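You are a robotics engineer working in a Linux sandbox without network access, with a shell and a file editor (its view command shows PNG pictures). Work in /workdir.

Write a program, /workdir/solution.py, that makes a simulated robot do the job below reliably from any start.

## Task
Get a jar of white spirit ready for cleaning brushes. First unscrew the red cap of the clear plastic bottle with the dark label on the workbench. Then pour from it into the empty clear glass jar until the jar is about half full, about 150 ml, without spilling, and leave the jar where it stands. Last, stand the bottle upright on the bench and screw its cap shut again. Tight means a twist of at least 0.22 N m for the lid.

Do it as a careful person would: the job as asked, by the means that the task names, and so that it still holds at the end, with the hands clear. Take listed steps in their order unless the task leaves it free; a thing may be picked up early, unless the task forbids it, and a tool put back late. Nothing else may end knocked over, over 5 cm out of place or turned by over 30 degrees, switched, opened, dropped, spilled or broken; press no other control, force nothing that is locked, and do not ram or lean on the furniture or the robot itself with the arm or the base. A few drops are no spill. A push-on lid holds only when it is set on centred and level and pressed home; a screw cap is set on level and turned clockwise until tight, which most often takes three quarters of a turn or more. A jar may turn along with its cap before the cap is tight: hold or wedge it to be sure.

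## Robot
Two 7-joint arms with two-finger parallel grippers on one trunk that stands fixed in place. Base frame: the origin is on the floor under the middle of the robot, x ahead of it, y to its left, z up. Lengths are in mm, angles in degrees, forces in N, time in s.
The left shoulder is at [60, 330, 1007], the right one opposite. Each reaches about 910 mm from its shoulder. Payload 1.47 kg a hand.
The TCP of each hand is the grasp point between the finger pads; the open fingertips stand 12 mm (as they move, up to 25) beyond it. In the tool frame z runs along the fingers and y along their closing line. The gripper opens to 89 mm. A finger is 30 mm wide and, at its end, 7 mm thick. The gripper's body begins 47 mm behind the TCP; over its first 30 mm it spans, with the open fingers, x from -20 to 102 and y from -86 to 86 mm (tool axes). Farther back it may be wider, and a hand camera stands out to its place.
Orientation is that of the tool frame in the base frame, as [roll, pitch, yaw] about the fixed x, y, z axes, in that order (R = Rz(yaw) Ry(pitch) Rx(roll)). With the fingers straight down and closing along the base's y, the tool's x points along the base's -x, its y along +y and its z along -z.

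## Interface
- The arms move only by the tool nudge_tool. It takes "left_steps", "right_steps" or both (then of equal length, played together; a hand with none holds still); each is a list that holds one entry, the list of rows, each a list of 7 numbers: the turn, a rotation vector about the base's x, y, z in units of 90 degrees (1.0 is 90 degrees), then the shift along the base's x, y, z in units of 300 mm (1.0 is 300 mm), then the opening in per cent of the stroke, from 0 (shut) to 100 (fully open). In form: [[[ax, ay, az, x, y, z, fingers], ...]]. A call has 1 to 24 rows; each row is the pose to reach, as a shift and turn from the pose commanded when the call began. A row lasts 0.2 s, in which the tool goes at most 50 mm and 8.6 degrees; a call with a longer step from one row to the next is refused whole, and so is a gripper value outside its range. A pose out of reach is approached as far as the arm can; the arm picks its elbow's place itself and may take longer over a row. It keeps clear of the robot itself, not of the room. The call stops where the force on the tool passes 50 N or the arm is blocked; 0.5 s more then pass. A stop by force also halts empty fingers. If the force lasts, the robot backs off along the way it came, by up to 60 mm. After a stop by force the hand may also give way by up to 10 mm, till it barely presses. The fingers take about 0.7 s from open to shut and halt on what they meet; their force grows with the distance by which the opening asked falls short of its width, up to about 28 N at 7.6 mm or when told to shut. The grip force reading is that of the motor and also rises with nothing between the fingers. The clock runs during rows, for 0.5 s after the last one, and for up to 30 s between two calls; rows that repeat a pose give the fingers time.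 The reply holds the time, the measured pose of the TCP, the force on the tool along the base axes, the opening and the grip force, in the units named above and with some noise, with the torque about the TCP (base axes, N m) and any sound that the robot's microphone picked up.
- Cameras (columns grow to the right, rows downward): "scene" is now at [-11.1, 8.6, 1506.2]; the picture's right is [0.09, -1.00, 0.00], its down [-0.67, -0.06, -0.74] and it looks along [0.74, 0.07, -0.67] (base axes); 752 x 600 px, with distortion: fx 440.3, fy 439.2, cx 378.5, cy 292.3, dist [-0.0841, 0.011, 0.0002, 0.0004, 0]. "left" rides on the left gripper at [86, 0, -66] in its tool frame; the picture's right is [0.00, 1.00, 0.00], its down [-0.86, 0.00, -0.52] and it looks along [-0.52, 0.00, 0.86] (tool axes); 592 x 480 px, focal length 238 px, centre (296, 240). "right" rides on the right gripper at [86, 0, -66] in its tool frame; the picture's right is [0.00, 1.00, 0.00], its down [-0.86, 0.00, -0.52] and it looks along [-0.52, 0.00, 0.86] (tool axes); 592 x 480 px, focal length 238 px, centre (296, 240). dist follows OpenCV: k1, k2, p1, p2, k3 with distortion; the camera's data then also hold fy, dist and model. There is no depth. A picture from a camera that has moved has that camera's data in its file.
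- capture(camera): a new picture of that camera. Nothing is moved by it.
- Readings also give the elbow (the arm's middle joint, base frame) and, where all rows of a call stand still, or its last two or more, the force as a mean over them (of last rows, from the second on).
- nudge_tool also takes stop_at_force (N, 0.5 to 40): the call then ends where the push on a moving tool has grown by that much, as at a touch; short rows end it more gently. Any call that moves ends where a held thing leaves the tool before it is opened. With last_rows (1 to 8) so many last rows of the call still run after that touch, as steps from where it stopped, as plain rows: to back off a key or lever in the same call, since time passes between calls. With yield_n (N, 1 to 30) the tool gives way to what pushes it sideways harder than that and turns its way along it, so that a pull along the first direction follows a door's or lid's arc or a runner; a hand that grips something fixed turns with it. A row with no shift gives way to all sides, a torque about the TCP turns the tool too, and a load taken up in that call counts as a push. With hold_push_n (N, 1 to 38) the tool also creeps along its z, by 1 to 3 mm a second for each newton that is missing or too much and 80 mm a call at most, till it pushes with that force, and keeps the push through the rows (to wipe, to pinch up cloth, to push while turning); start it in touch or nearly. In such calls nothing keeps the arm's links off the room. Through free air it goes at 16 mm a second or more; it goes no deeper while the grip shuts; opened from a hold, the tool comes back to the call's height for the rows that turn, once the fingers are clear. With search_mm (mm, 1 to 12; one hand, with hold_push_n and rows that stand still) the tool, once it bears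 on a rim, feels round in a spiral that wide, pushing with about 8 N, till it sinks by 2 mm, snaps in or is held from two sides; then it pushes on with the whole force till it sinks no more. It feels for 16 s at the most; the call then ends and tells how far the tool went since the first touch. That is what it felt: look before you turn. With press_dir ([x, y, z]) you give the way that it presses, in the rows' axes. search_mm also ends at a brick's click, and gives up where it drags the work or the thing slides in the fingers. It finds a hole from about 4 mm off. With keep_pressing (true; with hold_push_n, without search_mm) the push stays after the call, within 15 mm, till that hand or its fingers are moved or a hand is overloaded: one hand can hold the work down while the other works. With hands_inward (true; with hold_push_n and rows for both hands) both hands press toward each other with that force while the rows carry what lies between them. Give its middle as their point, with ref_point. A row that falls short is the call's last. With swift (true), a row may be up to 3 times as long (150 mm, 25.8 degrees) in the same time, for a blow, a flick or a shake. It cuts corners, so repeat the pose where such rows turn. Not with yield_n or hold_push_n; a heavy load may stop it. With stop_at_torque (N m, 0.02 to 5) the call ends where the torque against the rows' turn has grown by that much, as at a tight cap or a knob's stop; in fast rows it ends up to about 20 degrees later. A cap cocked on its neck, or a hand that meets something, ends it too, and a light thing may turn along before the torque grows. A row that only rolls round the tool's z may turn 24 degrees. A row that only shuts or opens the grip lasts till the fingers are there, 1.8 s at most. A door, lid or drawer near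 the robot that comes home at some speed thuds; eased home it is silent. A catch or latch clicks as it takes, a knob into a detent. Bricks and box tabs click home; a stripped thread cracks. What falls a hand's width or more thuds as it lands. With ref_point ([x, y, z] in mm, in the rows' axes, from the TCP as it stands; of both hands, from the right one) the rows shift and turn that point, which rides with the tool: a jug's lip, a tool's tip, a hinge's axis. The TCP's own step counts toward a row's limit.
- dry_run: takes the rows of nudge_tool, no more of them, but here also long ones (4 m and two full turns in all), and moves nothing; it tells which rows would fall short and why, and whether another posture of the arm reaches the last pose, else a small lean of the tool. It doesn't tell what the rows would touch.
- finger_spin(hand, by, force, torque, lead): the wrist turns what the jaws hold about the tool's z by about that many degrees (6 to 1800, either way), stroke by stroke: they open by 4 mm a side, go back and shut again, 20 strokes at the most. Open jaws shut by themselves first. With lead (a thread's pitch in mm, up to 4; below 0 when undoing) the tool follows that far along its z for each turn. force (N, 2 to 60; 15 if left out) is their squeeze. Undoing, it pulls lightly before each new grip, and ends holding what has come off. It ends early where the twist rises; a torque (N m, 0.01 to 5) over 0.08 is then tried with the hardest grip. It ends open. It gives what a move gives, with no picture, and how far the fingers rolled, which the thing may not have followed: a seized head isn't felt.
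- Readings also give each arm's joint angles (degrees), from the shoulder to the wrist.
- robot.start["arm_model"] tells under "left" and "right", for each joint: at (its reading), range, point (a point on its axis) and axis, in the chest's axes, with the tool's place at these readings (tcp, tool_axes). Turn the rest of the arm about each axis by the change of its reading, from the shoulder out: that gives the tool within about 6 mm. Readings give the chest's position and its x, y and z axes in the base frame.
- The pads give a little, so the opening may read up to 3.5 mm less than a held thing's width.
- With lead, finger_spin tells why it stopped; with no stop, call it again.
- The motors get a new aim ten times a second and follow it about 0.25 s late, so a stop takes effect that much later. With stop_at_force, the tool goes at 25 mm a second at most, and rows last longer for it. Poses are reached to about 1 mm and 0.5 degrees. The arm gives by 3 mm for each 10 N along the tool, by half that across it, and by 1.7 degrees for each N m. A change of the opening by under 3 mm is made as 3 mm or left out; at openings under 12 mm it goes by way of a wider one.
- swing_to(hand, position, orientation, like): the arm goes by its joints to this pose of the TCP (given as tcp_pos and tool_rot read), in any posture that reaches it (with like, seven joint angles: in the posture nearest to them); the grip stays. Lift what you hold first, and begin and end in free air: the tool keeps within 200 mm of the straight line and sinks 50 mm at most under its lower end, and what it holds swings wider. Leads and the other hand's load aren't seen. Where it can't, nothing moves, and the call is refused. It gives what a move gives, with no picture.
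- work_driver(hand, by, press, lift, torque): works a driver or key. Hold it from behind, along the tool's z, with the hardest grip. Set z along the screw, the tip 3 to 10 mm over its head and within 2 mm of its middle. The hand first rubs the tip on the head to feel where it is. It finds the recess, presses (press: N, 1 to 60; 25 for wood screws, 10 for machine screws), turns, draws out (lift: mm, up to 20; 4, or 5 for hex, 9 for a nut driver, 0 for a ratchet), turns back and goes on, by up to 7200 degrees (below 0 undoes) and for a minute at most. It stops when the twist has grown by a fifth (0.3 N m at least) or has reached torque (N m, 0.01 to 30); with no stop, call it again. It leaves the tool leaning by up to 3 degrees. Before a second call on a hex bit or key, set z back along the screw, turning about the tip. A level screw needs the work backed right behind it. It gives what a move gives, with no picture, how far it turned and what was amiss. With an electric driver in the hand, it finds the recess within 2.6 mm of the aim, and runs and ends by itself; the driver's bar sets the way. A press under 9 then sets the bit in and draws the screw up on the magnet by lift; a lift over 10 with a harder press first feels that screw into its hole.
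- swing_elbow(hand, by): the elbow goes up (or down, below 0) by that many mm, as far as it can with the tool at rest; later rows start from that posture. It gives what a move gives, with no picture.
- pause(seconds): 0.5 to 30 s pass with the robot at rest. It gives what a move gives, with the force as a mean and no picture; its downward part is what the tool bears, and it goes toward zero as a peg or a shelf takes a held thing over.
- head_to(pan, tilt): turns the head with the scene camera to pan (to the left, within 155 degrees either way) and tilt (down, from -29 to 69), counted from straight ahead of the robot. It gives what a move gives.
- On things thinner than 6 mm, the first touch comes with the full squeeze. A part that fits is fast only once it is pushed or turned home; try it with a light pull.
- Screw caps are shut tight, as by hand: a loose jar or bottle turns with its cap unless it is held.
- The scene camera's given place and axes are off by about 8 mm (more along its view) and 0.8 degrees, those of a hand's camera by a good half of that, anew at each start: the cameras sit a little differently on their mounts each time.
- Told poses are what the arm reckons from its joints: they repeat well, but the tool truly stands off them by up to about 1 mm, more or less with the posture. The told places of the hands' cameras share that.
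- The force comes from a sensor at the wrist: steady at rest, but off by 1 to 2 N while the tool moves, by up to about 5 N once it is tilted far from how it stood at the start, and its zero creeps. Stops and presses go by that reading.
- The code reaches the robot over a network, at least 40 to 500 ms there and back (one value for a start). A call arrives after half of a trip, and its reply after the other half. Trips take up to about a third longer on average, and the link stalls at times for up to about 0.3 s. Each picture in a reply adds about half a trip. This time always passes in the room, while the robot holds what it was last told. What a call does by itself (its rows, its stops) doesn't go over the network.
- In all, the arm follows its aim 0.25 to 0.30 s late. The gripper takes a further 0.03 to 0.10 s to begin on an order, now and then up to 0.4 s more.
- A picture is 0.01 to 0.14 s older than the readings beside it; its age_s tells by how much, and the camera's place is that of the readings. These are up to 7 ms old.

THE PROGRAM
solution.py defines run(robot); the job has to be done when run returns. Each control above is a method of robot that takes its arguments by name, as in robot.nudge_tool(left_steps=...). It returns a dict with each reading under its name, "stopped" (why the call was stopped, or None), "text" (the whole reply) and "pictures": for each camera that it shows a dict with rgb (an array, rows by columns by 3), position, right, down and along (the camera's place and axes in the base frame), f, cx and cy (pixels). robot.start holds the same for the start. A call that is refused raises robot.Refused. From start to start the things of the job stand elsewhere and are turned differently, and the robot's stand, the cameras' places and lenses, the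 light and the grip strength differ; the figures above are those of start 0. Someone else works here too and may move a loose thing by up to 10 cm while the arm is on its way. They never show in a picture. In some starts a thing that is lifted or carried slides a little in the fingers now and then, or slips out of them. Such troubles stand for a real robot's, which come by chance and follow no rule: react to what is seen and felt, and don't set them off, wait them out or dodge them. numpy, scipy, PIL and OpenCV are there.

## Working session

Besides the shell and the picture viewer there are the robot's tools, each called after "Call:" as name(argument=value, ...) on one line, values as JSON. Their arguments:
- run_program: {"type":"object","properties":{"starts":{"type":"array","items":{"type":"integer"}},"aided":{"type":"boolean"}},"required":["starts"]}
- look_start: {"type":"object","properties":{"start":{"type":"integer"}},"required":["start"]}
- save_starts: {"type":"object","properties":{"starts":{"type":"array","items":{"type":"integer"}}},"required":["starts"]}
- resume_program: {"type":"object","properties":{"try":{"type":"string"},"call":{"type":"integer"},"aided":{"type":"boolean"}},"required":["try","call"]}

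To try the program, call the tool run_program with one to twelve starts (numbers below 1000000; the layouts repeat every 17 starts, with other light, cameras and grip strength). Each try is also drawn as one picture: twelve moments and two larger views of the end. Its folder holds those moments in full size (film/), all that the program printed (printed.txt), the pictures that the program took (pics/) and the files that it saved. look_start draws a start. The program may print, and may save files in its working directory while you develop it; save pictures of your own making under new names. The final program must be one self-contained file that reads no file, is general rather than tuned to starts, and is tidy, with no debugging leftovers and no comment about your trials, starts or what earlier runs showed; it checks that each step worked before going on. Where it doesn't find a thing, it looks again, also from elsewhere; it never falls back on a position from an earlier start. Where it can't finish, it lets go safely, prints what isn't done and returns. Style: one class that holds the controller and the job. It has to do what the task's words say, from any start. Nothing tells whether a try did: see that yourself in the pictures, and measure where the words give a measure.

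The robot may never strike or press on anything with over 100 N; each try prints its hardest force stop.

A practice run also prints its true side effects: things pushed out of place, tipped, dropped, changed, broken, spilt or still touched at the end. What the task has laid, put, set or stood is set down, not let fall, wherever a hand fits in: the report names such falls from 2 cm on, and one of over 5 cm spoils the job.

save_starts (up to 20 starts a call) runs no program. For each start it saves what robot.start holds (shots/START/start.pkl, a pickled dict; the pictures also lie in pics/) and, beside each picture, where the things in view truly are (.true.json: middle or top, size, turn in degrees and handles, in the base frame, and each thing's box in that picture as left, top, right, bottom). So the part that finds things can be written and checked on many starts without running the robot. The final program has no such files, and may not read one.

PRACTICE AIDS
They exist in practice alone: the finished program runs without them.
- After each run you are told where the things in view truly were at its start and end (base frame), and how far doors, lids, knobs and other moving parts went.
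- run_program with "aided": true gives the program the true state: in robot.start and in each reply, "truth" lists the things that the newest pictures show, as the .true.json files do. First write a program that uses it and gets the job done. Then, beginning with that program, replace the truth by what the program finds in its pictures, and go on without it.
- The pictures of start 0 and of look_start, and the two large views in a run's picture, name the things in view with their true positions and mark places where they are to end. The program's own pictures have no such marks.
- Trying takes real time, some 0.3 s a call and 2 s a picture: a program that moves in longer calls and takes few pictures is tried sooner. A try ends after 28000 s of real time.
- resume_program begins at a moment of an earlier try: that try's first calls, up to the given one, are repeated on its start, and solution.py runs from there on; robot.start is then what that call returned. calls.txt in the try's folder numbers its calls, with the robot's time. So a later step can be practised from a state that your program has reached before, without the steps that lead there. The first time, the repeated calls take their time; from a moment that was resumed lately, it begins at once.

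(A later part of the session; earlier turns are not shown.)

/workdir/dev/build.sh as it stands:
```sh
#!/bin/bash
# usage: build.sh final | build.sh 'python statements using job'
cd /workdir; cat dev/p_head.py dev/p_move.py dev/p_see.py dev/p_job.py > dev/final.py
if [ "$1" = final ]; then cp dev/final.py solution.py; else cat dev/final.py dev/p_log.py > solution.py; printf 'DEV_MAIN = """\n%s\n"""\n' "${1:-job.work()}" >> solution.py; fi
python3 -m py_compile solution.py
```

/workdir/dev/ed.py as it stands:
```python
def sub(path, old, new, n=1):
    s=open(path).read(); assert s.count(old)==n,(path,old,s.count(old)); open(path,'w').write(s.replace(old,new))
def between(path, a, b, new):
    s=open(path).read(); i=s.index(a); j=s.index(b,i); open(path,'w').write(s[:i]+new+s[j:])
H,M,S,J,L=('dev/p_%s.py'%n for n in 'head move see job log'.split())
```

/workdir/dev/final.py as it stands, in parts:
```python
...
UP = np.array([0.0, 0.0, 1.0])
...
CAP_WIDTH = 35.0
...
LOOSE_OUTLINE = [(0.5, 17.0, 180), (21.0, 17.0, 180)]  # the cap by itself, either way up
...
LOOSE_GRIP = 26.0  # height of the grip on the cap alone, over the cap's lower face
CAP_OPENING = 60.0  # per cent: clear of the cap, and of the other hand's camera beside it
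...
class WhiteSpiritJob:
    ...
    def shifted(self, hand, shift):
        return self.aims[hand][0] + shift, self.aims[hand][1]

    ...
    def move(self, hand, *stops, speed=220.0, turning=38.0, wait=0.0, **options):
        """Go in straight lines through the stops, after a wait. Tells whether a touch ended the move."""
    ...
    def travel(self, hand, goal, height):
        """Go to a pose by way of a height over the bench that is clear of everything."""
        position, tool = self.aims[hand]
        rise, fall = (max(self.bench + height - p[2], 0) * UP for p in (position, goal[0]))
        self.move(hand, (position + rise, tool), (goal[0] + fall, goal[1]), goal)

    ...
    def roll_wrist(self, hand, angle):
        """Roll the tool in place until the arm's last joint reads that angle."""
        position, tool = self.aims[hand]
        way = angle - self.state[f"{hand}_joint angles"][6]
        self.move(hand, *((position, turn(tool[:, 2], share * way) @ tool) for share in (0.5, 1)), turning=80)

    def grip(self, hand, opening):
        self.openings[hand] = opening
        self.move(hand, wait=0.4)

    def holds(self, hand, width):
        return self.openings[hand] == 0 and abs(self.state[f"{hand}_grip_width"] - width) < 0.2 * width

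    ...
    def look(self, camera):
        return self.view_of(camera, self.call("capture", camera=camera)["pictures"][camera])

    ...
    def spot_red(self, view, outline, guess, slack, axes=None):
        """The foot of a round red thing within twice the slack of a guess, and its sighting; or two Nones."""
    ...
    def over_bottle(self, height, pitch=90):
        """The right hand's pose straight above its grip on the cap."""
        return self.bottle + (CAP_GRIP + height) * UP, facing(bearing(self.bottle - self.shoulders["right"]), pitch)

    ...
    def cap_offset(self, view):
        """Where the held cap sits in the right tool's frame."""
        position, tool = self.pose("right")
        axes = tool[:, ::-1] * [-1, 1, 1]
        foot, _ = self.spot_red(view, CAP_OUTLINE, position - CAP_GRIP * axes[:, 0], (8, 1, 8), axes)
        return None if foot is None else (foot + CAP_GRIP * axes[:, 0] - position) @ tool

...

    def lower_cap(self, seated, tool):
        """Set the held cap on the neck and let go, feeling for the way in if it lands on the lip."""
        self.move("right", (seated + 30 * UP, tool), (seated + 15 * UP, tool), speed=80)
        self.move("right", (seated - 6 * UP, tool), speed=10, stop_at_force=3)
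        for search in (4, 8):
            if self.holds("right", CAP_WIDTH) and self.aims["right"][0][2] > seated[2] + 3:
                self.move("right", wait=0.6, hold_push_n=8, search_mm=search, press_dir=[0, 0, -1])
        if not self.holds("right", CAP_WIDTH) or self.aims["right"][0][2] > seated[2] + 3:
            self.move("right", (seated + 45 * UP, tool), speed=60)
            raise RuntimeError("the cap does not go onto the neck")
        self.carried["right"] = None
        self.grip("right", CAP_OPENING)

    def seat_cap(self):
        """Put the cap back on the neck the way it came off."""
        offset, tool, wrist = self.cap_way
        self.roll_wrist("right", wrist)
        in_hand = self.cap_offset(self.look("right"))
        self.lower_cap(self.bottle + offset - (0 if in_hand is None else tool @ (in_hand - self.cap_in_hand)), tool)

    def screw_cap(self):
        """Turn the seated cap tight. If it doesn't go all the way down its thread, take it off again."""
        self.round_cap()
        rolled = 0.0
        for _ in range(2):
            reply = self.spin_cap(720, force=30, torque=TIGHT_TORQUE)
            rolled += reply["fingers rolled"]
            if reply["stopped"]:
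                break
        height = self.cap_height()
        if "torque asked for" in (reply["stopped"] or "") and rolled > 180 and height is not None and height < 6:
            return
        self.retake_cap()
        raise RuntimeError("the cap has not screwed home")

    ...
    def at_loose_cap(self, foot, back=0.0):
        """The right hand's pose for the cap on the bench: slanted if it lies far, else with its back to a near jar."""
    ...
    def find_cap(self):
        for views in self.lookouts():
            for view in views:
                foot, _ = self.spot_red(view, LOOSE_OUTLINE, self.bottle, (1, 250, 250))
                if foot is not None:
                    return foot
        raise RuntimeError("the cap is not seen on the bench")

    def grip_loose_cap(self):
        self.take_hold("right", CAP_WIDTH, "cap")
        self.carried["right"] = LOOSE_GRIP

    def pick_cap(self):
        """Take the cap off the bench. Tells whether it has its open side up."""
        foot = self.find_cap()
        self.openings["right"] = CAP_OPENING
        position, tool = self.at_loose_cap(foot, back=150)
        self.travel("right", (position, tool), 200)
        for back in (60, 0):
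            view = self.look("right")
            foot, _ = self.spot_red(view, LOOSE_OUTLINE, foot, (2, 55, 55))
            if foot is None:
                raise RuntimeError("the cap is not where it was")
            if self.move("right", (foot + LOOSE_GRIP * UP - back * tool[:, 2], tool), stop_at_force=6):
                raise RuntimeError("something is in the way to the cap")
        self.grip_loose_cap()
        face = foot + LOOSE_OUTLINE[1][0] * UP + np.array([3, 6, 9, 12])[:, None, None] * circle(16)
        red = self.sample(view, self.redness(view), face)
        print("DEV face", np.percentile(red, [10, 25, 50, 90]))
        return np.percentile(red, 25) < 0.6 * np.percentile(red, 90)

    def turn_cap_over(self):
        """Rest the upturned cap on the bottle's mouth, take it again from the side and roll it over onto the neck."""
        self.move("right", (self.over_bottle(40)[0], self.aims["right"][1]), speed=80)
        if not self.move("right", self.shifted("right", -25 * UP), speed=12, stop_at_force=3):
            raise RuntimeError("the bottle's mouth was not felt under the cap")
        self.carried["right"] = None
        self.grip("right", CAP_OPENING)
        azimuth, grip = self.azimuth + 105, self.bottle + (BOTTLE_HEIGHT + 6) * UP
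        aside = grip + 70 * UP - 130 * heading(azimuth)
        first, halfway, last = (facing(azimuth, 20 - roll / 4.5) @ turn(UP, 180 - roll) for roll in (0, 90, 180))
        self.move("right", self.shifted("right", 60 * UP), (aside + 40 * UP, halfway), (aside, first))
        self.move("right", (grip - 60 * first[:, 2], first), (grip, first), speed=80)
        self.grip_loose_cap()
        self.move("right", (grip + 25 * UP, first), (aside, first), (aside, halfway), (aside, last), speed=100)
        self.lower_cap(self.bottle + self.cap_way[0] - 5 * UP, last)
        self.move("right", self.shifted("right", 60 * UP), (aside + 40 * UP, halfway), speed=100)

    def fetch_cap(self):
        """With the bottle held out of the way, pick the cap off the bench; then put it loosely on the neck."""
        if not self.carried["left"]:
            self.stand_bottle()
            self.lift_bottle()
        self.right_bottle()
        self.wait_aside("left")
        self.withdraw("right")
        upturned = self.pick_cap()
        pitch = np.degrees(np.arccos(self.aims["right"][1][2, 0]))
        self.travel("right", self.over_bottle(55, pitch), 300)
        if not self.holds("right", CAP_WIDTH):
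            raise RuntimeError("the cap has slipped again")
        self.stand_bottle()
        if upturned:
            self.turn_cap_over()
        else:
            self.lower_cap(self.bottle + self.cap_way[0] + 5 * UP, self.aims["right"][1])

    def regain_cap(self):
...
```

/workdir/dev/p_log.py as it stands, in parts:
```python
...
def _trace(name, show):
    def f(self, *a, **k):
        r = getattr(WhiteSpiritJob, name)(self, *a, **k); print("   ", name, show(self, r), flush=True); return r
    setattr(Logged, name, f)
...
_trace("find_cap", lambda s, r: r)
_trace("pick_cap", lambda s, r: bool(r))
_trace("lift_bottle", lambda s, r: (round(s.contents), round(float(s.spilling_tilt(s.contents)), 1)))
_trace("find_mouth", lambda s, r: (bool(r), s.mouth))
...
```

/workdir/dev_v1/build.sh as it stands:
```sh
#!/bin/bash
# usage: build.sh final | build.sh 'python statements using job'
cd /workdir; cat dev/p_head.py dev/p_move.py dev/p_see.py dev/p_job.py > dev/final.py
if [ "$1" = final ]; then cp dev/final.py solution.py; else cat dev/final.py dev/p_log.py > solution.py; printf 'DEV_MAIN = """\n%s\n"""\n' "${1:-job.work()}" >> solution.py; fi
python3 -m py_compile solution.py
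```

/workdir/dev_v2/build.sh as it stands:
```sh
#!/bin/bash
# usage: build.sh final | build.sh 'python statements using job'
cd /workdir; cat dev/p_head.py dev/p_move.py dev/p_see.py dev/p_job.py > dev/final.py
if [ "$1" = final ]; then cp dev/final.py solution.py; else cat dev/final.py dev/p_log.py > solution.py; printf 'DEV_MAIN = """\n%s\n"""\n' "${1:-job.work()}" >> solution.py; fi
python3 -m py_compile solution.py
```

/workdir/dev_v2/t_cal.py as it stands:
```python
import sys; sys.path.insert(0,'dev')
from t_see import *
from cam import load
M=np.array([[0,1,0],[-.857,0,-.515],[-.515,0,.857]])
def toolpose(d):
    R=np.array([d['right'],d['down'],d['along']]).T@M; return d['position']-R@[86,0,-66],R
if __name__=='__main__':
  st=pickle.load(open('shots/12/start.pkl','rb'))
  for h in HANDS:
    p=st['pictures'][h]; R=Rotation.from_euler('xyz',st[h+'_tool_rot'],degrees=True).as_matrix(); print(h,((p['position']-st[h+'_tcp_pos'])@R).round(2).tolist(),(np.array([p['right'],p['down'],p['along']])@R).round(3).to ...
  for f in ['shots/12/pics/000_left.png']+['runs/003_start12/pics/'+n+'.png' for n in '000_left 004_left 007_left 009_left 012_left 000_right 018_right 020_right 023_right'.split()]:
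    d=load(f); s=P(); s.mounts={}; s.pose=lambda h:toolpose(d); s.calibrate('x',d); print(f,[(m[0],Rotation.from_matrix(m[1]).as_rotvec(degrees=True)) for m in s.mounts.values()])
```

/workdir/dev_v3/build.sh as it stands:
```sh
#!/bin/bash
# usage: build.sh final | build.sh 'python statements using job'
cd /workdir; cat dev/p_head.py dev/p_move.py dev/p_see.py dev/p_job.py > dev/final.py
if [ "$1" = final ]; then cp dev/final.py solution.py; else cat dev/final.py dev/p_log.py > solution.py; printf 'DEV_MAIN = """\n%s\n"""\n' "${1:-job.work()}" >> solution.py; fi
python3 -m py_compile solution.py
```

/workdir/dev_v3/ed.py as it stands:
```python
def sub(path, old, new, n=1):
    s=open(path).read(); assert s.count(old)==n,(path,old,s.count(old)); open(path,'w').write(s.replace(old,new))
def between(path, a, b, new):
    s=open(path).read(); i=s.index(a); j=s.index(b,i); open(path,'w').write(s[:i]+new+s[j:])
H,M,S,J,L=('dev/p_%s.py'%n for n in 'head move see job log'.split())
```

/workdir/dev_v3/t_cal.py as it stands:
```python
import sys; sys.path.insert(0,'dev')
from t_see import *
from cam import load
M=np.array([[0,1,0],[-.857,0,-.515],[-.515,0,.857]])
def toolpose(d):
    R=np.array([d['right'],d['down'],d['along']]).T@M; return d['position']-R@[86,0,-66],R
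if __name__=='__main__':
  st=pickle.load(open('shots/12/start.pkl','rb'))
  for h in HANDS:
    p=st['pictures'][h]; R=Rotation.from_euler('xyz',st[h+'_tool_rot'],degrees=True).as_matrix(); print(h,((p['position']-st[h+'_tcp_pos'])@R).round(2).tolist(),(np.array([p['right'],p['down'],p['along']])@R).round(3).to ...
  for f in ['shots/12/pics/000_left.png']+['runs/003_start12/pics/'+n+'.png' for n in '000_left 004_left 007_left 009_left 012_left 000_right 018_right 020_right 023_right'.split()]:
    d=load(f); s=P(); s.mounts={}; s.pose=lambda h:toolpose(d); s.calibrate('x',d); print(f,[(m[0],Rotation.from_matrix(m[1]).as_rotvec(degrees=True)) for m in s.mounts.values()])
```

```bash
cd /workdir; python3 - <<'E'
import sys; sys.path.insert(0,'dev')
from ed import *
between(J,'    def pick_cap(self):','    def turn_cap_over(self):','''    def pick_cap(self):
        foot = self.find_cap()
        self.openings["right"] = CAP_OPENING
        position, tool = self.at_loose_cap(foot, back=150)
        self.travel("right", (position, tool), 200)
        for back in (60, 0):
            foot, _ = self.spot_red(self.look("right"), LOOSE_OUTLINE, foot, (2, 55, 55))
            if foot is None:
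                raise RuntimeError("the cap is not where it was")
            if self.move("right", (foot + LOOSE_GRIP * UP - back * tool[:, 2], tool), stop_at_force=6):
                raise RuntimeError("something is in the way to the cap")
        self.grip_loose_cap()

''')
sub(J,'''        upturned = self.pick_cap()
''','''        self.pick_cap()
''')
sub(J,'''        if upturned:
            self.turn_cap_over()
        else:
            self.lower_cap(self.bottle + self.cap_way[0] + 5 * UP, self.aims["right"][1])
''','''        if not self.lower_cap(self.bottle + self.cap_way[0] + 5 * UP, self.aims["right"][1]):
            self.turn_cap_over()
''')
between(J,'    def lower_cap(self, seated, tool):','    def screw_cap(self):','''    def lower_cap(self, seated, tool):
        """Set the held cap on the neck and let go, feeling for the way in if it lands on the lip. Tells if it sits."""
        self.move("right", (seated + 30 * UP, tool), (seated + 15 * UP, tool), speed=80)
        self.move("right", (seated - 6 * UP, tool), speed=10, stop_at_force=3)
        for search in (4, 8):
            if self.holds("right", CAP_WIDTH) and self.aims["right"][0][2] > seated[2] + 3:
                self.move("right", wait=0.6, hold_push_n=8, search_mm=search, press_dir=[0, 0, -1])
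        if not self.holds("right", CAP_WIDTH):
            raise RuntimeError("the cap has slipped")
        if self.aims["right"][0][2] > seated[2] + 3:
            self.move("right", self.shifted("right", 10 * UP), (seated + 30 * UP, tool), speed=60)
            return False
        self.carried["right"] = None
        self.grip("right", CAP_OPENING)
        return True

    def seat_cap(self):
        """Put the cap back on the neck the way it came off."""
        offset, tool, wrist = self.cap_way
        self.roll_wrist("right", wrist)
        in_hand = self.cap_offset(self.look("right"))
        slid = 0 if in_hand is None else tool @ (in_hand - self.cap_in_hand)
        if not self.lower_cap(self.bottle + offset - slid, tool):
            raise RuntimeError("the cap does not go onto the neck")

''')
sub(J,'''        self.move("right", (self.over_bottle(40)[0], self.aims["right"][1]), speed=80)
        if not self.move("right", self.shifted("right", -25 * UP), speed=12, stop_at_force=3):''','''        if not self.move("right", self.shifted("right", -30 * UP), speed=12, stop_at_force=3):''')
sub(J,'''        self.lower_cap(self.bottle + self.cap_way[0] - 5 * UP, last)
''','''        if not self.lower_cap(self.bottle + self.cap_way[0] - 5 * UP, last):
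            raise RuntimeError("the cap does not go onto the neck either way up")
''')
sub(J,'''"""With the bottle held out of the way, pick the cap off the bench; then put it loosely on the neck."""''','''"""With the bottle held out of the way, pick the cap off the bench; then try it on the neck either way up."""''')
sub(L,'''_trace("pick_cap", lambda s, r: bool(r))
''','''_trace("lower_cap", lambda s, r: bool(r))
''')
s=open('dev/flip.txt').read().replace("job.bottle + 241 * UP","job.bottle + 247 * UP").replace('job.move("right", (grip, last), speed=12','job.move("right", (grip - 6 * UP, last), speed=12').replace("grip + 78 * UP","grip + 72 * UP")
open('dev/flip.txt','w').write(s)
E
dev/build.sh "$(cat /tmp/res17.txt; sed 's/SPOT_X/600/; s/SPOT_Y/-420/' dev/flip.txt; cat /tmp/tail.txt)"
```

```text
(no output)
```

Call:
resume_program(try="012_start17", call=101, aided=true)

```text
start 17: the program ran to its end; ended at 435 s after 121 calls; force stops 0; side effects: none; picture: runs/021_start17/film.png
truly, at the start (base frame, mm): white spirit bottle middle [841.0, -271.0, 901.0], turned -157.0 degrees; brush jar middle [646.0, 0.0, 834.0], turned -163.0 degrees
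truly, at the end (base frame, mm): white spirit bottle middle [635.0, -231.0, 901.0], turned -143.0 degrees; brush jar middle [646.0, 0.0, 834.0], turned -163.0 degrees; lid middle [635.0, -231.0, 1016.0], turned -68.0 degrees
 1080.8] F=[-0.4, 0.2, -0.5] w=72.7/54.4 q=[-9, 25, 28, 68, -11, 90, 6]
#115 [2s] t=422.1 capture right TRUE bottle=[635, -230, 902]/0 sh jar=[646, 0, 834]/0 lid=[635, -230, 1016]/0
    cap_height 0.5981927253529875
#116 [3s] t=423.7 nudge_tool right p=[634.5, -232.7, 1080.9] F=[-0.37, 0.32, -0.5] w=72.7/54.4 q=[-9, 25, 28, 68, -11, 90, 6]
#117 [3s] t=424.9 nudge_tool right p=[634.5, -232.5, 1080.8] F=[-0.5, 0.3, -0.3] w=72.7/54.4 q=[-8, 25, 25, 68, -10, 90, 20]
#118 [7s] t=427.5 nudge_tool right p=[520.4, -280.5, 1190.4] F=[0.5, -2.0, -1.6] w=72.7/88.9 q=[-15, -30, 12, 124, 26, 50, -33]
#119 [3s] t=428.8 nudge_tool left p=[634.8, -230.5, 910.1] F=[1.23, 1.8, -1.62] w=88.9/88.9 q=[80, 90, -69, 81, 22, -42, 58]
#120 [2s] t=430.2 nudge_tool left p=[578.8, -187.6, 909.9] F=[1.3, 1.8, -2.0] w=88.9/88.9 q=[91, 85, -66, 102, 21, -52, 58]
#121 [8s] t=435.1 nudge_tool left p=[680.5, 401.2, 1190.2] F=[0.4, 2.2, -0.8] w=88.9/88.9 q=[55, 34, -89, 122, -32, -58, 58]
closed True
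real end 17:36:28
```

```bash
cd /workdir; cut -c1-260 runs/021_start17/printed.txt | sed 's/q=\[[^]]*\]//' | sed -n '36,400p'
```

```text
#26 [2s] t=185.5 nudge_tool right p=[642.6, -232.0, 1080.0] F=[-0.2, -0.1, -0.4] w=73.1/53.3 
#27 [6s] t=188.7 nudge_tool right p=[642.3, -231.2, 1080.9] F=[-0.3, 0.4, -0.1] w=73.1/53.3 
#28 [2s] t=189.7 nudge_tool right p=[641.3, -234.7, 1080.7] F=[-0.3, 0.2, -0.2] w=73.1/53.3 
#29 [2s] t=189.7 capture right TRUE bottle=[643, -232, 902]/0 sh jar=[646, 0, 834]/0 lid=[643, -232, 1019]/0
    cap_height 4.985143080930129
#30 [9s] t=195.7 nudge_tool right p=[592.4, -355.3, 1105.8] F=[-0.3, -3.9, 0.1] w=73.1/53.3 
#31 [3s] t=196.8 nudge_tool right p=[591.8, -354.9, 1099.7] F=[-0.6, -3.1, 0.3] w=73.1/53.3 
#32 [4s] t=199.6 nudge_tool right p=[641.9, -234.7, 1027.9] F=[-0.7, -3.7, -0.1] w=73.1/53.3 
#33 [2s] t=199.6 capture scene TRUE bottle=[643, -232, 902]/0 sh jar=[646, 0, 834]/0 lid=[643, -232, 1019]/0
#34 [2s] t=201.5 nudge_tool right p=[641.7, -234.7, 1028.1] F=[-0.32, -3.66, -0.02] w=73.1/33.8 
#35 [2s] t=203.1 nudge_tool right p=[641.1, -234.9, 1063.3] F=[-0.3, -3.6, -0.1] w=73.1/33.8 
#36 [8s] t=208.7 nudge_tool right p=[591.7, -355.4, 1099.8] F=[-1.1, -4.5, 0.3] w=73.1/33.8 
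#37 [6s] t=212.6 nudge_tool right p=[641.1, -234.9, 1052.7] F=[-1.1, -4.7, 0.5] w=73.1/33.8 
#38 [3s] t=212.6 capture scene TRUE bottle=[643, -232, 902]/0 sh jar=[646, 0, 834]/0 lid=[642, -231, 1062]/180
#39 [5s] t=216.5 nudge_tool right p=[641.9, -234.9, 1024.5] F=[-1.1, -4.8, 1.1] w=73.1/33.8  STOP: stopped in row 13 (right hand): the force on the tool changed by as much as was asked
#40 [2s] t=217.9 nudge_tool right p=[641.9, -234.9, 1024.4] F=[-1.18, -4.64, 0.52] w=73.1/53.3 
#41 [6s] t=221.9 nudge_tool right p=[591.6, -354.6, 1140.3] F=[-0.5, -4.2, 0.2] w=73.1/53.3 
#42 [2s] t=221.9 capture scene TRUE bottle=[643, -232, 902]/0 sh jar=[646, 0, 834]/0 lid=[643, -232, 1034]/180
#43 [6s] t=226.2 nudge_tool right p=[640.5, -234.3, 1049.9] F=[-0.5, 0.4, 0.2] w=73.1/53.3 
#44 [2s] t=227.8 nudge_tool right p=[640.8, -234.8, 1049.6] F=[-0.3, 0.01, -0.24] w=73.1/34.6 
#45 [2s] t=229.1 nudge_tool right p=[640.6, -233.8, 1096.1] F=[-0.3, 0.5, -0.5] w=73.1/34.6 
#46 [6s] t=232.7 nudge_tool right p=[599.0, -419.6, 820.7] F=[-0.2, 0.2, -0.2] w=73.1/33.8 
#47 [4s] t=235.1 nudge_tool right p=[599.9, -419.6, 806.8] F=[-0.6, 0.1, 0.6] w=73.1/33.8  STOP: stopped in row 8 (right hand): the force on the tool changed by as much as was asked
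#48 [3s] t=236.4 nudge_tool right p=[599.9, -419.6, 806.8] F=[-0.34, 0.13, 0.1] w=73.1/52.9 
#49 [4s] t=239.3 nudge_tool right p=[499.6, -419.3, 1095.4] F=[-0.3, 0.0, -0.6] w=73.1/53.3 
#50 [2s] t=239.3 capture scene TRUE bottle=[643, -232, 902]/0 sh jar=[646, 0, 834]/0 lid=[603, -420, 791]/180
PREPARED
#51 [2s] t=241.5 nudge_tool right p=[499.8, -419.4, 1096.7] F=[-0.33, 0.06, -0.49] w=73.1/53.3 
#52 [1s] t=242.7 nudge_tool right p=[499.7, -419.5, 1096.4] F=[-0.2, 0.1, -0.2] w=73.1/53.3 
#53 [3s] t=244.6 nudge_tool right p=[641.1, -235.1, 1080.3] F=[-0.3, 0.0, -0.5] w=73.1/53.3 
#54 [2s] t=244.6 capture right TRUE bottle=[643, -232, 902]/0 sh jar=[646, 0, 834]/0 lid=[603, -420, 791]/180
    cap_height None
#55 [2s] t=244.6 capture left TRUE bottle=[643, -232, 902]/0 sh jar=[646, 0, 834]/0 lid=[603, -420, 791]/180
    find_neck (True, array([ 641.4, -233.6,  780.8]))
#56 [2s] t=247.0 nudge_tool left p=[641.2, -229.9, 939.1] F=[0.5, 1.4, -3.6] w=73.1/53.3 
#57 [4s] t=249.8 nudge_tool left p=[521.6, -141.4, 1057.7] F=[0.9, 1.5, -3.6] w=73.1/53.3 
#58 [1s] t=251.0 pause left p=[521.8, -141.1, 1058.2] F=[0.85, 1.49, -3.54] w=73.1/53.3 
    lift_bottle (239, 89.9)
#59 [5s] t=255.1 nudge_tool left p=[679.5, 401.2, 1189.5] F=[0.4, 1.8, -2.5] w=72.7/52.9 
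#60 [2s] t=256.3 nudge_tool right p=[640.9, -234.6, 1080.5] F=[-0.56, 0.02, -0.17] w=72.7/52.9 
#61 [2s] t=257.4 nudge_tool right p=[641.1, -234.8, 1080.8] F=[-0.5, 0.2, -0.2] w=72.7/52.9 
#62 [3s] t=259.9 nudge_tool right p=[519.4, -280.1, 1189.9] F=[0.5, -2.2, -1.3] w=72.7/88.9 
#63 [2s] t=259.9 capture right TRUE bottle=[681, 401, 1172]/2 sh jar=[646, 0, 834]/0 lid=[603, -420, 791]/180
#64 [2s] t=259.9 capture scene TRUE bottle=[681, 401, 1172]/2 sh jar=[646, 0, 834]/0 lid=[603, -420, 791]/180
    find_cap [ 604.4 -423.7  780.8]
#65 [4s] t=263.9 nudge_tool right p=[604.0, -423.6, 956.5] F=[-0.3, 0.3, -0.4] w=72.7/52.9 
#66 [1s] t=263.9 capture right TRUE bottle=[681, 401, 1172]/2 sh jar=[646, 0, 834]/0 lid=[603, -420, 791]/180
#67 [6s] t=268.7 nudge_tool right p=[601.1, -419.7, 866.2] F=[-0.4, 0.3, -0.1] w=72.7/52.9 
#68 [1s] t=268.7 capture right TRUE bottle=[681, 401, 1172]/2 sh jar=[646, 0, 834]/0 lid=[603, -420, 791]/180
#69 [4s] t=272.3 nudge_tool right p=[598.4, -419.1, 803.9] F=[-0.4, 0.2, -0.2] w=72.7/52.9 
#70 [2s] t=273.9 nudge_tool right p=[599.0, -419.0, 804.9] F=[-0.53, 0.26, 0.37] w=72.7/34.6 
#71 [7s] t=277.4 nudge_tool right p=[640.9, -232.9, 1080.5] F=[-0.4, 0.0, -0.3] w=72.7/34.6 
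#72 [3s] t=277.4 capture scene TRUE bottle=[681, 401, 1172]/2 sh jar=[646, 0, 834]/0 lid=[645, -232, 1067]/180
    track_jar (array([646. ,  -1. , 781.3]), array([645. ,  -1. , 781.3]))
#73 [9s] t=281.8 nudge_tool left p=[521.6, -142.4, 1063.5] F=[1.0, 1.5, -3.5] w=72.7/34.6 
#74 [2s] t=281.8 capture left TRUE bottle=[522, -143, 1043]/2 sh jar=[646, 0, 834]/0 lid=[645, -233, 1067]/180
    find_mouth (True, array([101.8,   0.7,  -4.2]))
#75 [5s] t=284.2 nudge_tool left p=[548.1, -163.1, 966.3] F=[0.6, 1.6, -3.3] w=72.7/34.6 
#76 [2s] t=284.2 capture left TRUE bottle=[547, -162, 944]/2 sh jar=[646, 0, 834]/0 lid=[645, -233, 1067]/180
    find_mouth (True, array([99.8,  0.2, -6.6]))
#77 [6s] t=287.1 nudge_tool left p=[633.3, -227.4, 940.2] F=[0.8, 1.6, -3.8] w=72.7/34.6 
#78 [6s] t=289.6 nudge_tool left p=[633.0, -227.4, 924.5] F=[1.2, 1.1, -1.4] w=72.7/34.6  STOP: stopped in row 9 (left hand): the force on the tool changed by as much as was asked
#79 [3s] t=290.9 nudge_tool left p=[633.0, -227.4, 924.5] F=[1.03, 1.3, -1.45] w=88.9/34.6 
#80 [2s] t=292.1 nudge_tool left p=[633.0, -227.5, 924.5] F=[0.99, 1.43, -1.46] w=88.9/34.6 
#81 [3s] t=293.5 nudge_tool left p=[588.6, -193.7, 924.5] F=[1.0, 1.2, -1.5] w=88.9/34.6 
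#82 [3s] t=293.5 capture left TRUE bottle=[634, -230, 901]/0 sh jar=[646, 0, 834]/0 lid=[645, -233, 1067]/180
    find_neck (True, array([ 631.4, -232.4,  780.3]))
#83 [3s] t=295.1 nudge_tool left p=[588.2, -198.3, 909.7] F=[0.9, 1.3, -1.5] w=88.9/34.6 
#84 [2s] t=295.1 capture left TRUE bottle=[634, -230, 901]/0 sh jar=[646, 0, 834]/0 lid=[645, -233, 1067]/180
    find_neck (True, array([ 633.9, -231.1,  780.5]))
#85 [3s] t=297.2 nudge_tool left p=[634.1, -231.2, 910.4] F=[0.8, 1.5, -1.7] w=88.9/34.6 
#86 [3s] t=299.1 nudge_tool left p=[634.0, -230.8, 910.3] F=[0.93, 1.83, -1.71] w=72.7/34.6 
#87 [2s] t=299.1 capture left TRUE bottle=[634, -231, 902]/0 sh jar=[646, 0, 834]/0 lid=[645, -233, 1067]/180
    find_neck (True, array([ 634.5, -232.4,  780.9]))
#88 [3s] t=300.7 nudge_tool right p=[634.8, -231.9, 1054.7] F=[-0.6, 0.1, -0.5] w=72.7/34.6 
#89 [4s] t=302.8 nudge_tool right p=[634.7, -231.2, 1047.7] F=[-0.4, 0.1, 0.4] w=72.7/34.6  STOP: stopped in row 7 (right hand): the force on the tool changed by as much as was asked
#90 [42s] t=320.1 nudge_tool right p=[635.2, -231.3, 1047.6] F=[-0.4, 0.2, 7.47] w=72.7/34.6  {'the right tool went since the first touch': [0.2, -0.5, 0.0]}
#91 [40s] t=337.1 nudge_tool right p=[641.0, -232.6, 1048.0] F=[-0.49, 0.32, 7.72] w=72.7/34.6  {'the right tool went since the first touch': [5.9, -1.2, 0.2]}
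#92 [4s] t=338.5 nudge_tool right p=[635.0, -235.4, 1064.4] F=[-0.3, 0.5, -0.4] w=72.7/34.6 
    lower_cap False
#93 [5s] t=341.3 nudge_tool right p=[635.7, -234.7, 1047.8] F=[-0.4, 0.3, 0.2] w=72.7/34.6  STOP: stopped in row 10 (right hand): the force on the tool changed by as much as was asked
#94 [2s] t=342.6 nudge_tool right p=[635.7, -234.6, 1047.8] F=[-0.46, 0.25, -0.27] w=72.7/53.3 
#95 [11s] t=348.2 nudge_tool right p=[584.5, -353.1, 1112.6] F=[-0.5, -3.4, 0.2] w=72.7/53.3 
#96 [3s] t=349.7 nudge_tool right p=[584.9, -353.1, 1100.1] F=[-0.4, -3.4, 0.1] w=72.7/53.3 
#97 [6s] t=352.5 nudge_tool right p=[633.9, -232.5, 1029.8] F=[-0.3, -3.6, 0.0] w=72.7/53.3 
#98 [3s] t=354.1 nudge_tool right p=[633.7, -232.9, 1029.8] F=[-0.5, -3.6, 0.02] w=72.7/33.8 
#99 [17s] t=359.6 nudge_tool right p=[584.5, -353.7, 1099.6] F=[-0.8, -4.4, 0.1] w=72.7/33.8 
#100 [11s] t=362.6 nudge_tool right p=[584.6, -352.1, 1099.6] F=[-1.0, -4.9, 0.6] w=72.7/33.8 
#101 [9s] t=365.5 nudge_tool right p=[634.8, -231.5, 1044.7] F=[-1.0, -4.7, 0.2] w=72.7/33.8 
#102 [5s] t=367.4 nudge_tool right p=[634.5, -232.2, 1038.2] F=[-1.5, -4.9, 1.2] w=72.7/33.8  STOP: stopped in row 6 (right hand): the force on the tool changed by as much as was asked
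#103 [31s] t=376.9 nudge_tool right p=[633.8, -232.3, 1022.6] F=[-1.33, -4.08, 7.45] w=72.7/33.8  STOP: stopped in row 3 (right hand): it sank and bears again, or is held from two sides {'the right tool went since the first to
#104 [3s] t=378.3 nudge_tool right p=[633.8, -232.4, 1022.6] F=[-1.15, -4.54, 0.7] w=72.7/53.6 
    lower_cap True
#105 [10s] t=382.2 nudge_tool right p=[584.5, -353.1, 1140.1] F=[-0.6, -3.9, 0.6] w=72.7/54.0 
#106 [4s] t=383.2 nudge_tool right p=[584.5, -352.6, 1140.2] F=[-0.74, -4.05, 0.43] w=72.7/54.0 
#107 [4s] t=384.8 nudge_tool right p=[584.6, -352.2, 1139.5] F=[-0.9, -4.2, -0.2] w=72.7/54.0 
#108 [10s] t=389.0 nudge_tool right p=[635.2, -232.7, 1080.9] F=[-0.6, 0.0, -0.3] w=72.7/54.0 
#109 [2s] t=389.0 capture right TRUE bottle=[635, -230, 901]/0 sh jar=[646, 0, 834]/0 lid=[635, -230, 1019]/0
    cap_height 5.4761420267936955
#110 [5s] t=391.3 nudge_tool right p=[635.5, -232.2, 1032.3] F=[-0.3, 0.5, 0.2] w=72.7/54.0 
#111 [69s] t=418.3 finger_spin right p=[634.6, -231.5, 1029.2] F=[-0.32, 0.52, -0.27] w=72.7/51.1  STOP: the twist at the wrist rose to the torque asked for {'fingers rolled': 255.0, 'strokes': 4}
#112 [5s] t=419.8 nudge_tool right p=[634.0, -231.4, 1081.4] F=[-0.5, 0.2, -0.5] w=72.7/54.4 
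#113 [3s] t=421.0 nudge_tool right p=[634.0, -231.4, 1081.2] F=[-0.7, 0.5, -0.2] w=72.7/54.4 
#114 [3s] t=422.1 nudge_tool right p=[634.5, -232.8, 1080.8] F=[-0.4, 0.2, -0.5] w=72.7/54.4 
#115 [2s] t=422.1 capture right TRUE bottle=[635, -230, 902]/0 sh jar=[646, 0, 834]/0 lid=[635, -230, 1016]/0
    cap_height 0.5981927253529875
#116 [3s] t=423.7 nudge_tool right p=[634.5, -232.7, 1080.9] F=[-0.37, 0.32, -0.5] w=72.7/54.4 
#117 [3s] t=424.9 nudge_tool right p=[634.5, -232.5, 1080.8] F=[-0.5, 0.3, -0.3] w=72.7/54.4 
#118 [7s] t=427.5 nudge_tool right p=[520.4, -280.5, 1190.4] F=[0.5, -2.0, -1.6] w=72.7/88.9 
#119 [3s] t=428.8 nudge_tool left p=[634.8, -230.5, 910.1] F=[1.23, 1.8, -1.62] w=88.9/88.9 
#120 [2s] t=430.2 nudge_tool left p=[578.8, -187.6, 909.9] F=[1.3, 1.8, -2.0] w=88.9/88.9 
#121 [8s] t=435.1 nudge_tool left p=[680.5, 401.2, 1190.2] F=[0.4, 2.2, -0.8] w=88.9/88.9 
closed True
real end 17:36:28                                                                                                                                                                                                                                                   
```

```bash
cd /workdir; python3 - <<'E'
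import glob,re,numpy as np
for run in sorted(glob.glob('runs/0*_start*')):
    try: L=open(run+'/printed.txt').read().splitlines()
    except: continue
    J=[eval(m) for l in L for m in re.findall(r'jar=(\[[^]]*\])',l)]
    B=[(i,eval(m)) for i,l in enumerate(L) for m in re.findall(r'bottle=(\[[^]]*\])',l)]
    if not J or not B: continue
    J=np.array(J); dj=np.abs(J-J[0]).max()
    g=next((i for i,l in enumerate(L) if re.search(r'w=(3\d|7\d)\.\d/|/3\d\.\d ',l)),len(L))
    b=np.array([x for i,x in B if i<g] or [B[0][1]]); db=np.abs(b-b[0]).max()
    mv=[float(m) for l in L for m in re.findall(r'check_bottle.*, ([\d.]+)\)',l) if float(m)>15]
    if dj>3 or db>3 or mv: print(run,'jar',dj,'bottle',db,mv)
print(len(glob.glob('runs/0*_start*')))
E
```

```text
runs/009_start3 jar 0 bottle 0 [24.1]
runs/010_start0 jar 0 bottle 0 [33.8]
runs/010_start15 jar 0 bottle 0 [22.7]
runs/010_start3 jar 0 bottle 0 [24.1]
runs/011_start30 jar 0 bottle 0 [39.4]
runs/012_start37 jar 0 bottle 0 [19.7]
61
```

```bash
cd /workdir; python3 - <<'E'
import glob,re,numpy as np
lay="841,-271;646,0 780,-5;725,244 701,-103;664,284 675,-343;715,193 817,28;658,14 639,54;547,304 812,2;671,130 731,24;778,324 593,-193;765,191 643,-203;596,41 755,-96;624,236 614,-298;709,26 587,-164;641,259 689,-144;746,174 596,-332;726,216 680,-238;552,-50 655,-219;621,-13"
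lay=[[np.array(eval(p)) for p in e.split(';')] for e in lay.split()]
n=0
for run in sorted(glob.glob('runs/0*_start*')):
    if int(run[5:8])>12: continue
    t=open(run+'/printed.txt').read(); s=int(run.split('start')[1])
    J=re.search(r'jar=(\[[^]]*\])',t); B=re.search(r'bottle=(\[[^]]*\])',t)
    if not J or not B: continue
    n+=1; db=np.array(eval(B[1]))[:2]-lay[s%17][0]; dj=np.array(eval(J[1]))[:2]-lay[s%17][1]
    if np.abs(np.r_[db,dj]).max()>3: print(run,db,dj)
print(n)
E
grep -n "check_bottle\|survey" runs/011_start30/printed.txt | head; grep -n -m6 "TRUE" runs/011_start30/printed.txt
```

```text
48
9:    survey (array([ 666.8, -147.3,  793.5]), array([731. , 174. , 793.5]), ['left', 'right', 'scene'])
25:    survey (array([ 651.3, -142.1,  808.4]), array([730. , 161. , 808.4]), ['left', 'right', 'scene'])
29:    check_bottle (array([ 690.7, -141.3,  792.2]), 39.4)
34:    check_bottle (array([ 686.1, -143.6,  785.4]), 5.1)
38:    check_bottle (array([ 687.6, -143.7,  782.7]), 1.5)
53:    check_bottle (array([ 630.8, -148.7,  782.3]), 1.5)
62:    check_bottle (array([ 630.6, -148.6,  782. ]), 0.3)
66:    check_bottle (array([ 631.7, -148.9,  782.2]), 1.2)
70:    check_bottle (array([ 630.7, -148.6,  782.2]), 0.2)
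78:    check_bottle (array([ 630.9, -149. ,  782.2]), 0.5)
6:#5 [3s] t=14.5 capture right TRUE bottle=[689, -144, 901]/0 sh jar=[746, 174, 834]/0 lid=[689, -144, 1015]/0
7:#6 [2s] t=14.5 capture scene TRUE bottle=[689, -144, 901]/0 sh jar=[746, 174, 834]/0 lid=[689, -144, 1015]/0
11:#8 [1s] t=18.2 capture right TRUE bottle=[689, -144, 901]/0 sh jar=[746, 174, 834]/0 lid=[689, -144, 1015]/0
19:#14 [1s] t=24.9 capture right TRUE bottle=[689, -144, 901]/0 sh jar=[746, 174, 834]/0 lid=[689, -144, 1015]/0
20:#15 [2s] t=24.9 capture scene TRUE bottle=[689, -144, 901]/0 sh jar=[746, 174, 834]/0 lid=[689, -144, 1015]/0
23:#18 [2s] t=28.3 capture right TRUE bottle=[689, -144, 901]/0 sh jar=[746, 174, 834]/0 lid=[689, -144, 1015]/0
```

```bash
cd /workdir; sed -n 1,32p runs/011_start30/printed.txt | cut -c1-220; grep -h "survey" runs/01[12]_*/printed.txt | cut -c1-120
```

```text
real start 14:15:06
#1 [2s] t=2.3 nudge_tool left p=[374.1, 400.5, 1230.2] F=[0.4, -0.1, -0.1] w=88.9/88.9 q=[46, -30, -35, 92, -18, 112, -172]
#2 [1s] t=3.6 nudge_tool right p=[346.6, -280.6, 1229.9] F=[-0.3, 0.3, 0.3] w=88.9/88.9 q=[65, -34, -30, 97, -18, 113, -147]
#3 [6s] t=9.2 swing_to left p=[679.9, 400.1, 1190.1] F=[-0.1, -0.1, 0.4] w=88.9/88.9 q=[54, 48, -97, 120, -33, -65, 74]
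#4 [7s] t=14.5 swing_to right p=[519.7, -280.0, 1190.1] F=[-0.2, 0.7, 0.2] w=88.9/88.9 q=[-105, 52, 135, 122, -47, 61, 20]
#5 [3s] t=14.5 capture right TRUE bottle=[689, -144, 901]/0 sh jar=[746, 174, 834]/0 lid=[689, -144, 1015]/0
#6 [2s] t=14.5 capture scene TRUE bottle=[689, -144, 901]/0 sh jar=[746, 174, 834]/0 lid=[689, -144, 1015]/0
    aim_scene_camera True
    survey (array([ 666.8, -147.3,  793.5]), array([731. , 174. , 793.5]), ['left', 'right', 'scene'])
#7 [3s] t=18.2 nudge_tool right p=[595.9, -169.1, 1145.0] F=[0.3, 0.5, 0.1] w=88.9/88.9 q=[-83, 29, 115, 110, -41, 52, 27]
#8 [1s] t=18.2 capture right TRUE bottle=[689, -144, 901]/0 sh jar=[746, 174, 834]/0 lid=[689, -144, 1015]/0
    track_jar (array([740. , 164. , 793.5]), array([731. , 174. , 793.5]))
Looking again, as the bottle is not where it was.
#9 [1s] t=19.6 nudge_tool right p=[595.9, -169.1, 1145.1] F=[0.24, 0.63, 0.21] w=88.9/88.9 q=[-83, 29, 115, 110, -41, 52, 27]
#10 [1s] t=20.6 nudge_tool right p=[596.1, -169.6, 1144.8] F=[0.3, 0.1, 0.2] w=88.9/88.9 q=[-82, 30, 114, 109, -43, 53, 20]
#11 [3s] t=22.5 nudge_tool right p=[519.8, -280.9, 1189.7] F=[0.1, 0.2, 0.3] w=88.9/88.9 q=[-105, 52, 135, 122, -47, 61, 20]
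#12 [1s] t=23.6 nudge_tool left p=[680.0, 400.1, 1190.1] F=[-0.16, 0.27, 0.12] w=88.9/88.9 q=[53, 48, -97, 120, -33, -65, 74]
#13 [1s] t=24.9 nudge_tool left p=[680.0, 400.1, 1190.1] F=[0.0, 0.0, 0.2] w=88.9/88.9 q=[53, 48, -97, 120, -33, -65, 74]
#14 [1s] t=24.9 capture right TRUE bottle=[689, -144, 901]/0 sh jar=[746, 174, 834]/0 lid=[689, -144, 1015]/0
#15 [2s] t=24.9 capture scene TRUE bottle=[689, -144, 901]/0 sh jar=[746, 174, 834]/0 lid=[689, -144, 1015]/0
#16 [2s] t=26.9 swing_to right p=[519.6, -59.5, 1230.2] F=[0.1, 0.2, 0.3] w=88.9/88.9 q=[-78, 31, 128, 105, -37, 57, 20]
#17 [1s] t=28.3 head_to 
#18 [2s] t=28.3 capture right TRUE bottle=[689, -144, 901]/0 sh jar=[746, 174, 834]/0 lid=[689, -144, 1015]/0
#19 [2s] t=28.3 capture scene TRUE bottle=[689, -144, 901]/0 sh jar=[746, 174, 834]/0 lid=[689, -144, 1015]/0
    survey (array([ 651.3, -142.1,  808.4]), array([730. , 161. , 808.4]), ['left', 'right', 'scene'])
#20 [5s] t=32.8 nudge_tool right p=[649.7, -142.2, 1123.9] F=[0.1, 0.0, -0.1] w=88.9/88.9 q=[11, 49, 35, 20, -28, 113, 5]
#21 [1s] t=32.8 capture right TRUE bottle=[689, -144, 901]/0 sh jar=[746, 174, 834]/0 lid=[689, -144, 1015]/0
    track_jar (None, array([730. , 161. , 808.4]))
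    check_bottle (array([ 690.7, -141.3,  792.2]), 39.4)
    grip_body (array([ 690.7, -141.3,  792.2]), None)
#22 [3s] t=35.3 nudge_tool right p=[619.6, -163.1, 1143.2] F=[0.0, 0.6, 0.0] w=88.9/88.9 q=[-28, -6, 42, 108, 8, 42, -6]
#23 [2s] t=35.3 capture right TRUE bottle=[689, -144, 901]/0 sh jar=[746, 174, 834]/0 lid=[689, -144, 1015]/0
    survey (array([ 655.4, -219.3,  776.4]), array([621. , -11. , 776.4]), ['left', 'right', 'scene'])
    survey (array([774.9, -13.9, 782.6]), array([723. , 230. , 782.6]), ['left', 'right', 'scene'])
    survey (array([ 702.4, -104.2,  780.6]), array([666. , 285. , 780.6]), ['left', 'right', 'scene'])
    survey (array([ 702.2, -104.9,  782.1]), array([667. , 285. , 782.1]), ['left', 'right', 'scene'])
    survey (array([ 702.6, -104.5,  781.1]), array([667. , 285. , 781.1]), ['left', 'right', 'scene'])
    survey (array([ 702.4, -104.7,  781.5]), array([667. , 285. , 781.5]), ['left', 'right', 'scene'])
    survey (array([ 701.7, -105.7,  782.9]), array([667. , 283. , 782.9]), ['left', 'right', 'scene'])
    survey (array([ 701.8, -105. ,  782.5]), array([667. , 284. , 782.5]), ['left', 'right', 'scene'])
    survey (array([ 702.4, -104.7,  781.8]), array([667. , 285. , 781.8]), ['left', 'right', 'scene'])
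    survey (array([ 702.4, -104.6,  781.5]), array([667. , 285. , 781.5]), ['left', 'right', 'scene'])
    survey (array([ 702.8, -104.3,  781. ]), array([667., 286., 781.]), ['left', 'right', 'scene'])
    survey (array([ 671.7, -341.1,  784.9]), array([713. , 192. , 784.9]), ['left', 'right', 'scene'])
    survey (array([815.2,   2.1, 779. ]), array([674., 128., 779.]), ['left', 'right', 'scene'])
    survey (array([ 592.1, -193.2,  780.3]), array([767. , 199. , 780.3]), ['left', 'right', 'scene'])
    survey (array([ 641. , -201.4,  779.7]), array([593. ,  38. , 779.7]), ['left', 'right', 'scene'])
    survey (array([ 749.4, -100.2,  784.5]), array([618. , 234. , 784.5]), ['left', 'right', 'scene'])
    survey (array([ 584.7, -164.4,  780.3]), array([639. , 257. , 780.3]), ['left', 'right', 'scene'])
    survey (array([ 666.8, -147.3,  793.5]), array([731. , 174. , 793.5]), ['left', 'right', 'scene'])
    survey (array([ 651.3, -142.1,  808.4]), array([730. , 161. , 808.4]), ['left', 'right', 'scene'])
    survey (array([ 595.1, -333.4,  777.4]), array([723. , 217. , 777.4]), ['left', 'right', 'scene'])
    survey (array([636.5,  57. , 780.4]), array([540. , 304. , 780.4]), ['left', 'right', 'scene'])
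    survey (array([ 835.8, -269.7,  785.5]), array([645. ,  -6. , 785.5]), ['left', 'right', 'scene'])
    survey (array([813.7,  24.9, 782.1]), array([656. ,  10. , 782.1]), ['left', 'right', 'scene'])
    survey (array([637.8,  54.5, 777.8]), array([547. , 304. , 777.8]), ['left', 'right', 'scene'])
    survey (array([728.8,  20.9, 780.4]), array([776. , 320. , 780.4]), ['left', 'right', 'scene'])
    survey (array([ 617. , -298.3,  780.2]), array([711. ,  28. , 780.2]), ['left', 'right', 'scene'])
    survey (array([ 678.3, -239.9,  781.8]), array([549. , -47. , 781.8]), ['left', 'right', 'scene'])
    survey (array([ 658.2, -218.2,  775.8]), array([624. , -15. , 775.8]), ['left', 'right', 'scene'])
    survey (array([780.9,  -2.6, 778.3]), array([727. , 253. , 778.3]), ['left', 'right'])
    survey (array([ 702.2, -101.7,  779. ]), array([665., 288., 779.]), ['left', 'right', 'scene'])
    survey (array([ 657.3, -328.2,  784.5]), array([704. , 193. , 784.5]), ['left', 'right'])
    survey (array([809.3,   3.7, 780.4]), array([668. , 130. , 780.4]), ['left', 'right', 'scene'])
    survey (array([ 591.3, -193.1,  778.3]), array([764. , 192. , 778.3]), ['left', 'right'])
```

```bash
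cd /workdir; ls shots | wc -l; ls shots | tr '\n' ' '; sed -n 1,40p dev/t_level.py; ls runs/011_start30/pics/*.png | head -12
```

```text
57
0 1 10 100 101 102 103 104 105 106 107 108 109 11 110 111 112 113 114 115 116 117 118 119 12 120 121 122 123 124 125 126 127 128 129 13 130 131 132 133 134 135 136 137 138 139 14 15 16 2 3 4 5 6 7 8 9 import sys,re; sys.path.insert(0,'dev')
from t_cal import *
from PIL import Image
def setup(run):
    s=P(); s.mounts={}
    for h in HANDS:
        d=load(f'{run}/pics/000_{h}.png'); s.pose=lambda h:toolpose(d); s.calibrate(h,d)
    return s
def unwrap(s,v,levels=np.arange(0,100,.5)):
    "rows: level (top=high); columns: angle round the jar's inner wall, 0 = nearest to the camera"
    a=bearing(v['position']-s.jar)+np.arange(-180,180,2.)
    pts=s.jar+levels[::-1,None,None]*UP+JAR_INNER_RADIUS*heading(a)[None]
    return s.sample(v,v['rgb'],pts)
if __name__=='__main__':
    run=sys.argv[1]; s=setup(run); J=np.array(list(map(float,sys.argv[2].split(','))))
    s.bench=J[2]; ims=[]
    for n in sys.argv[3:]:
        v=s.view_of('right',load(f'{run}/pics/{n}_right.png')); s.jar=J; j,q=s.spot_jar(v,J,20); s.jar=j
        print(n,j,round(float(q),2),s.seen_amount(v))
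        u=unwrap(s,v); u[::20,:6]=(255,0,0); ims.append(u)
    while len(ims)%3: ims.append(0*u)
    Image.fromarray(np.vstack([np.hstack(ims[i:i+3]) for i in range(0,len(ims),3)])).resize((540*2,len(ims)//3*400),Image.LANCZOS).save('/tmp/a.png')
runs/011_start30/pics/000_left.png
runs/011_start30/pics/000_right.png
runs/011_start30/pics/000_scene.png
runs/011_start30/pics/007_right.png
runs/011_start30/pics/008_scene.png
runs/011_start30/pics/010_right.png
runs/011_start30/pics/017_right.png
runs/011_start30/pics/018_scene.png
runs/011_start30/pics/021_right.png
runs/011_start30/pics/022_scene.png
runs/011_start30/pics/024_right.png
runs/011_start30/pics/027_right.png
```

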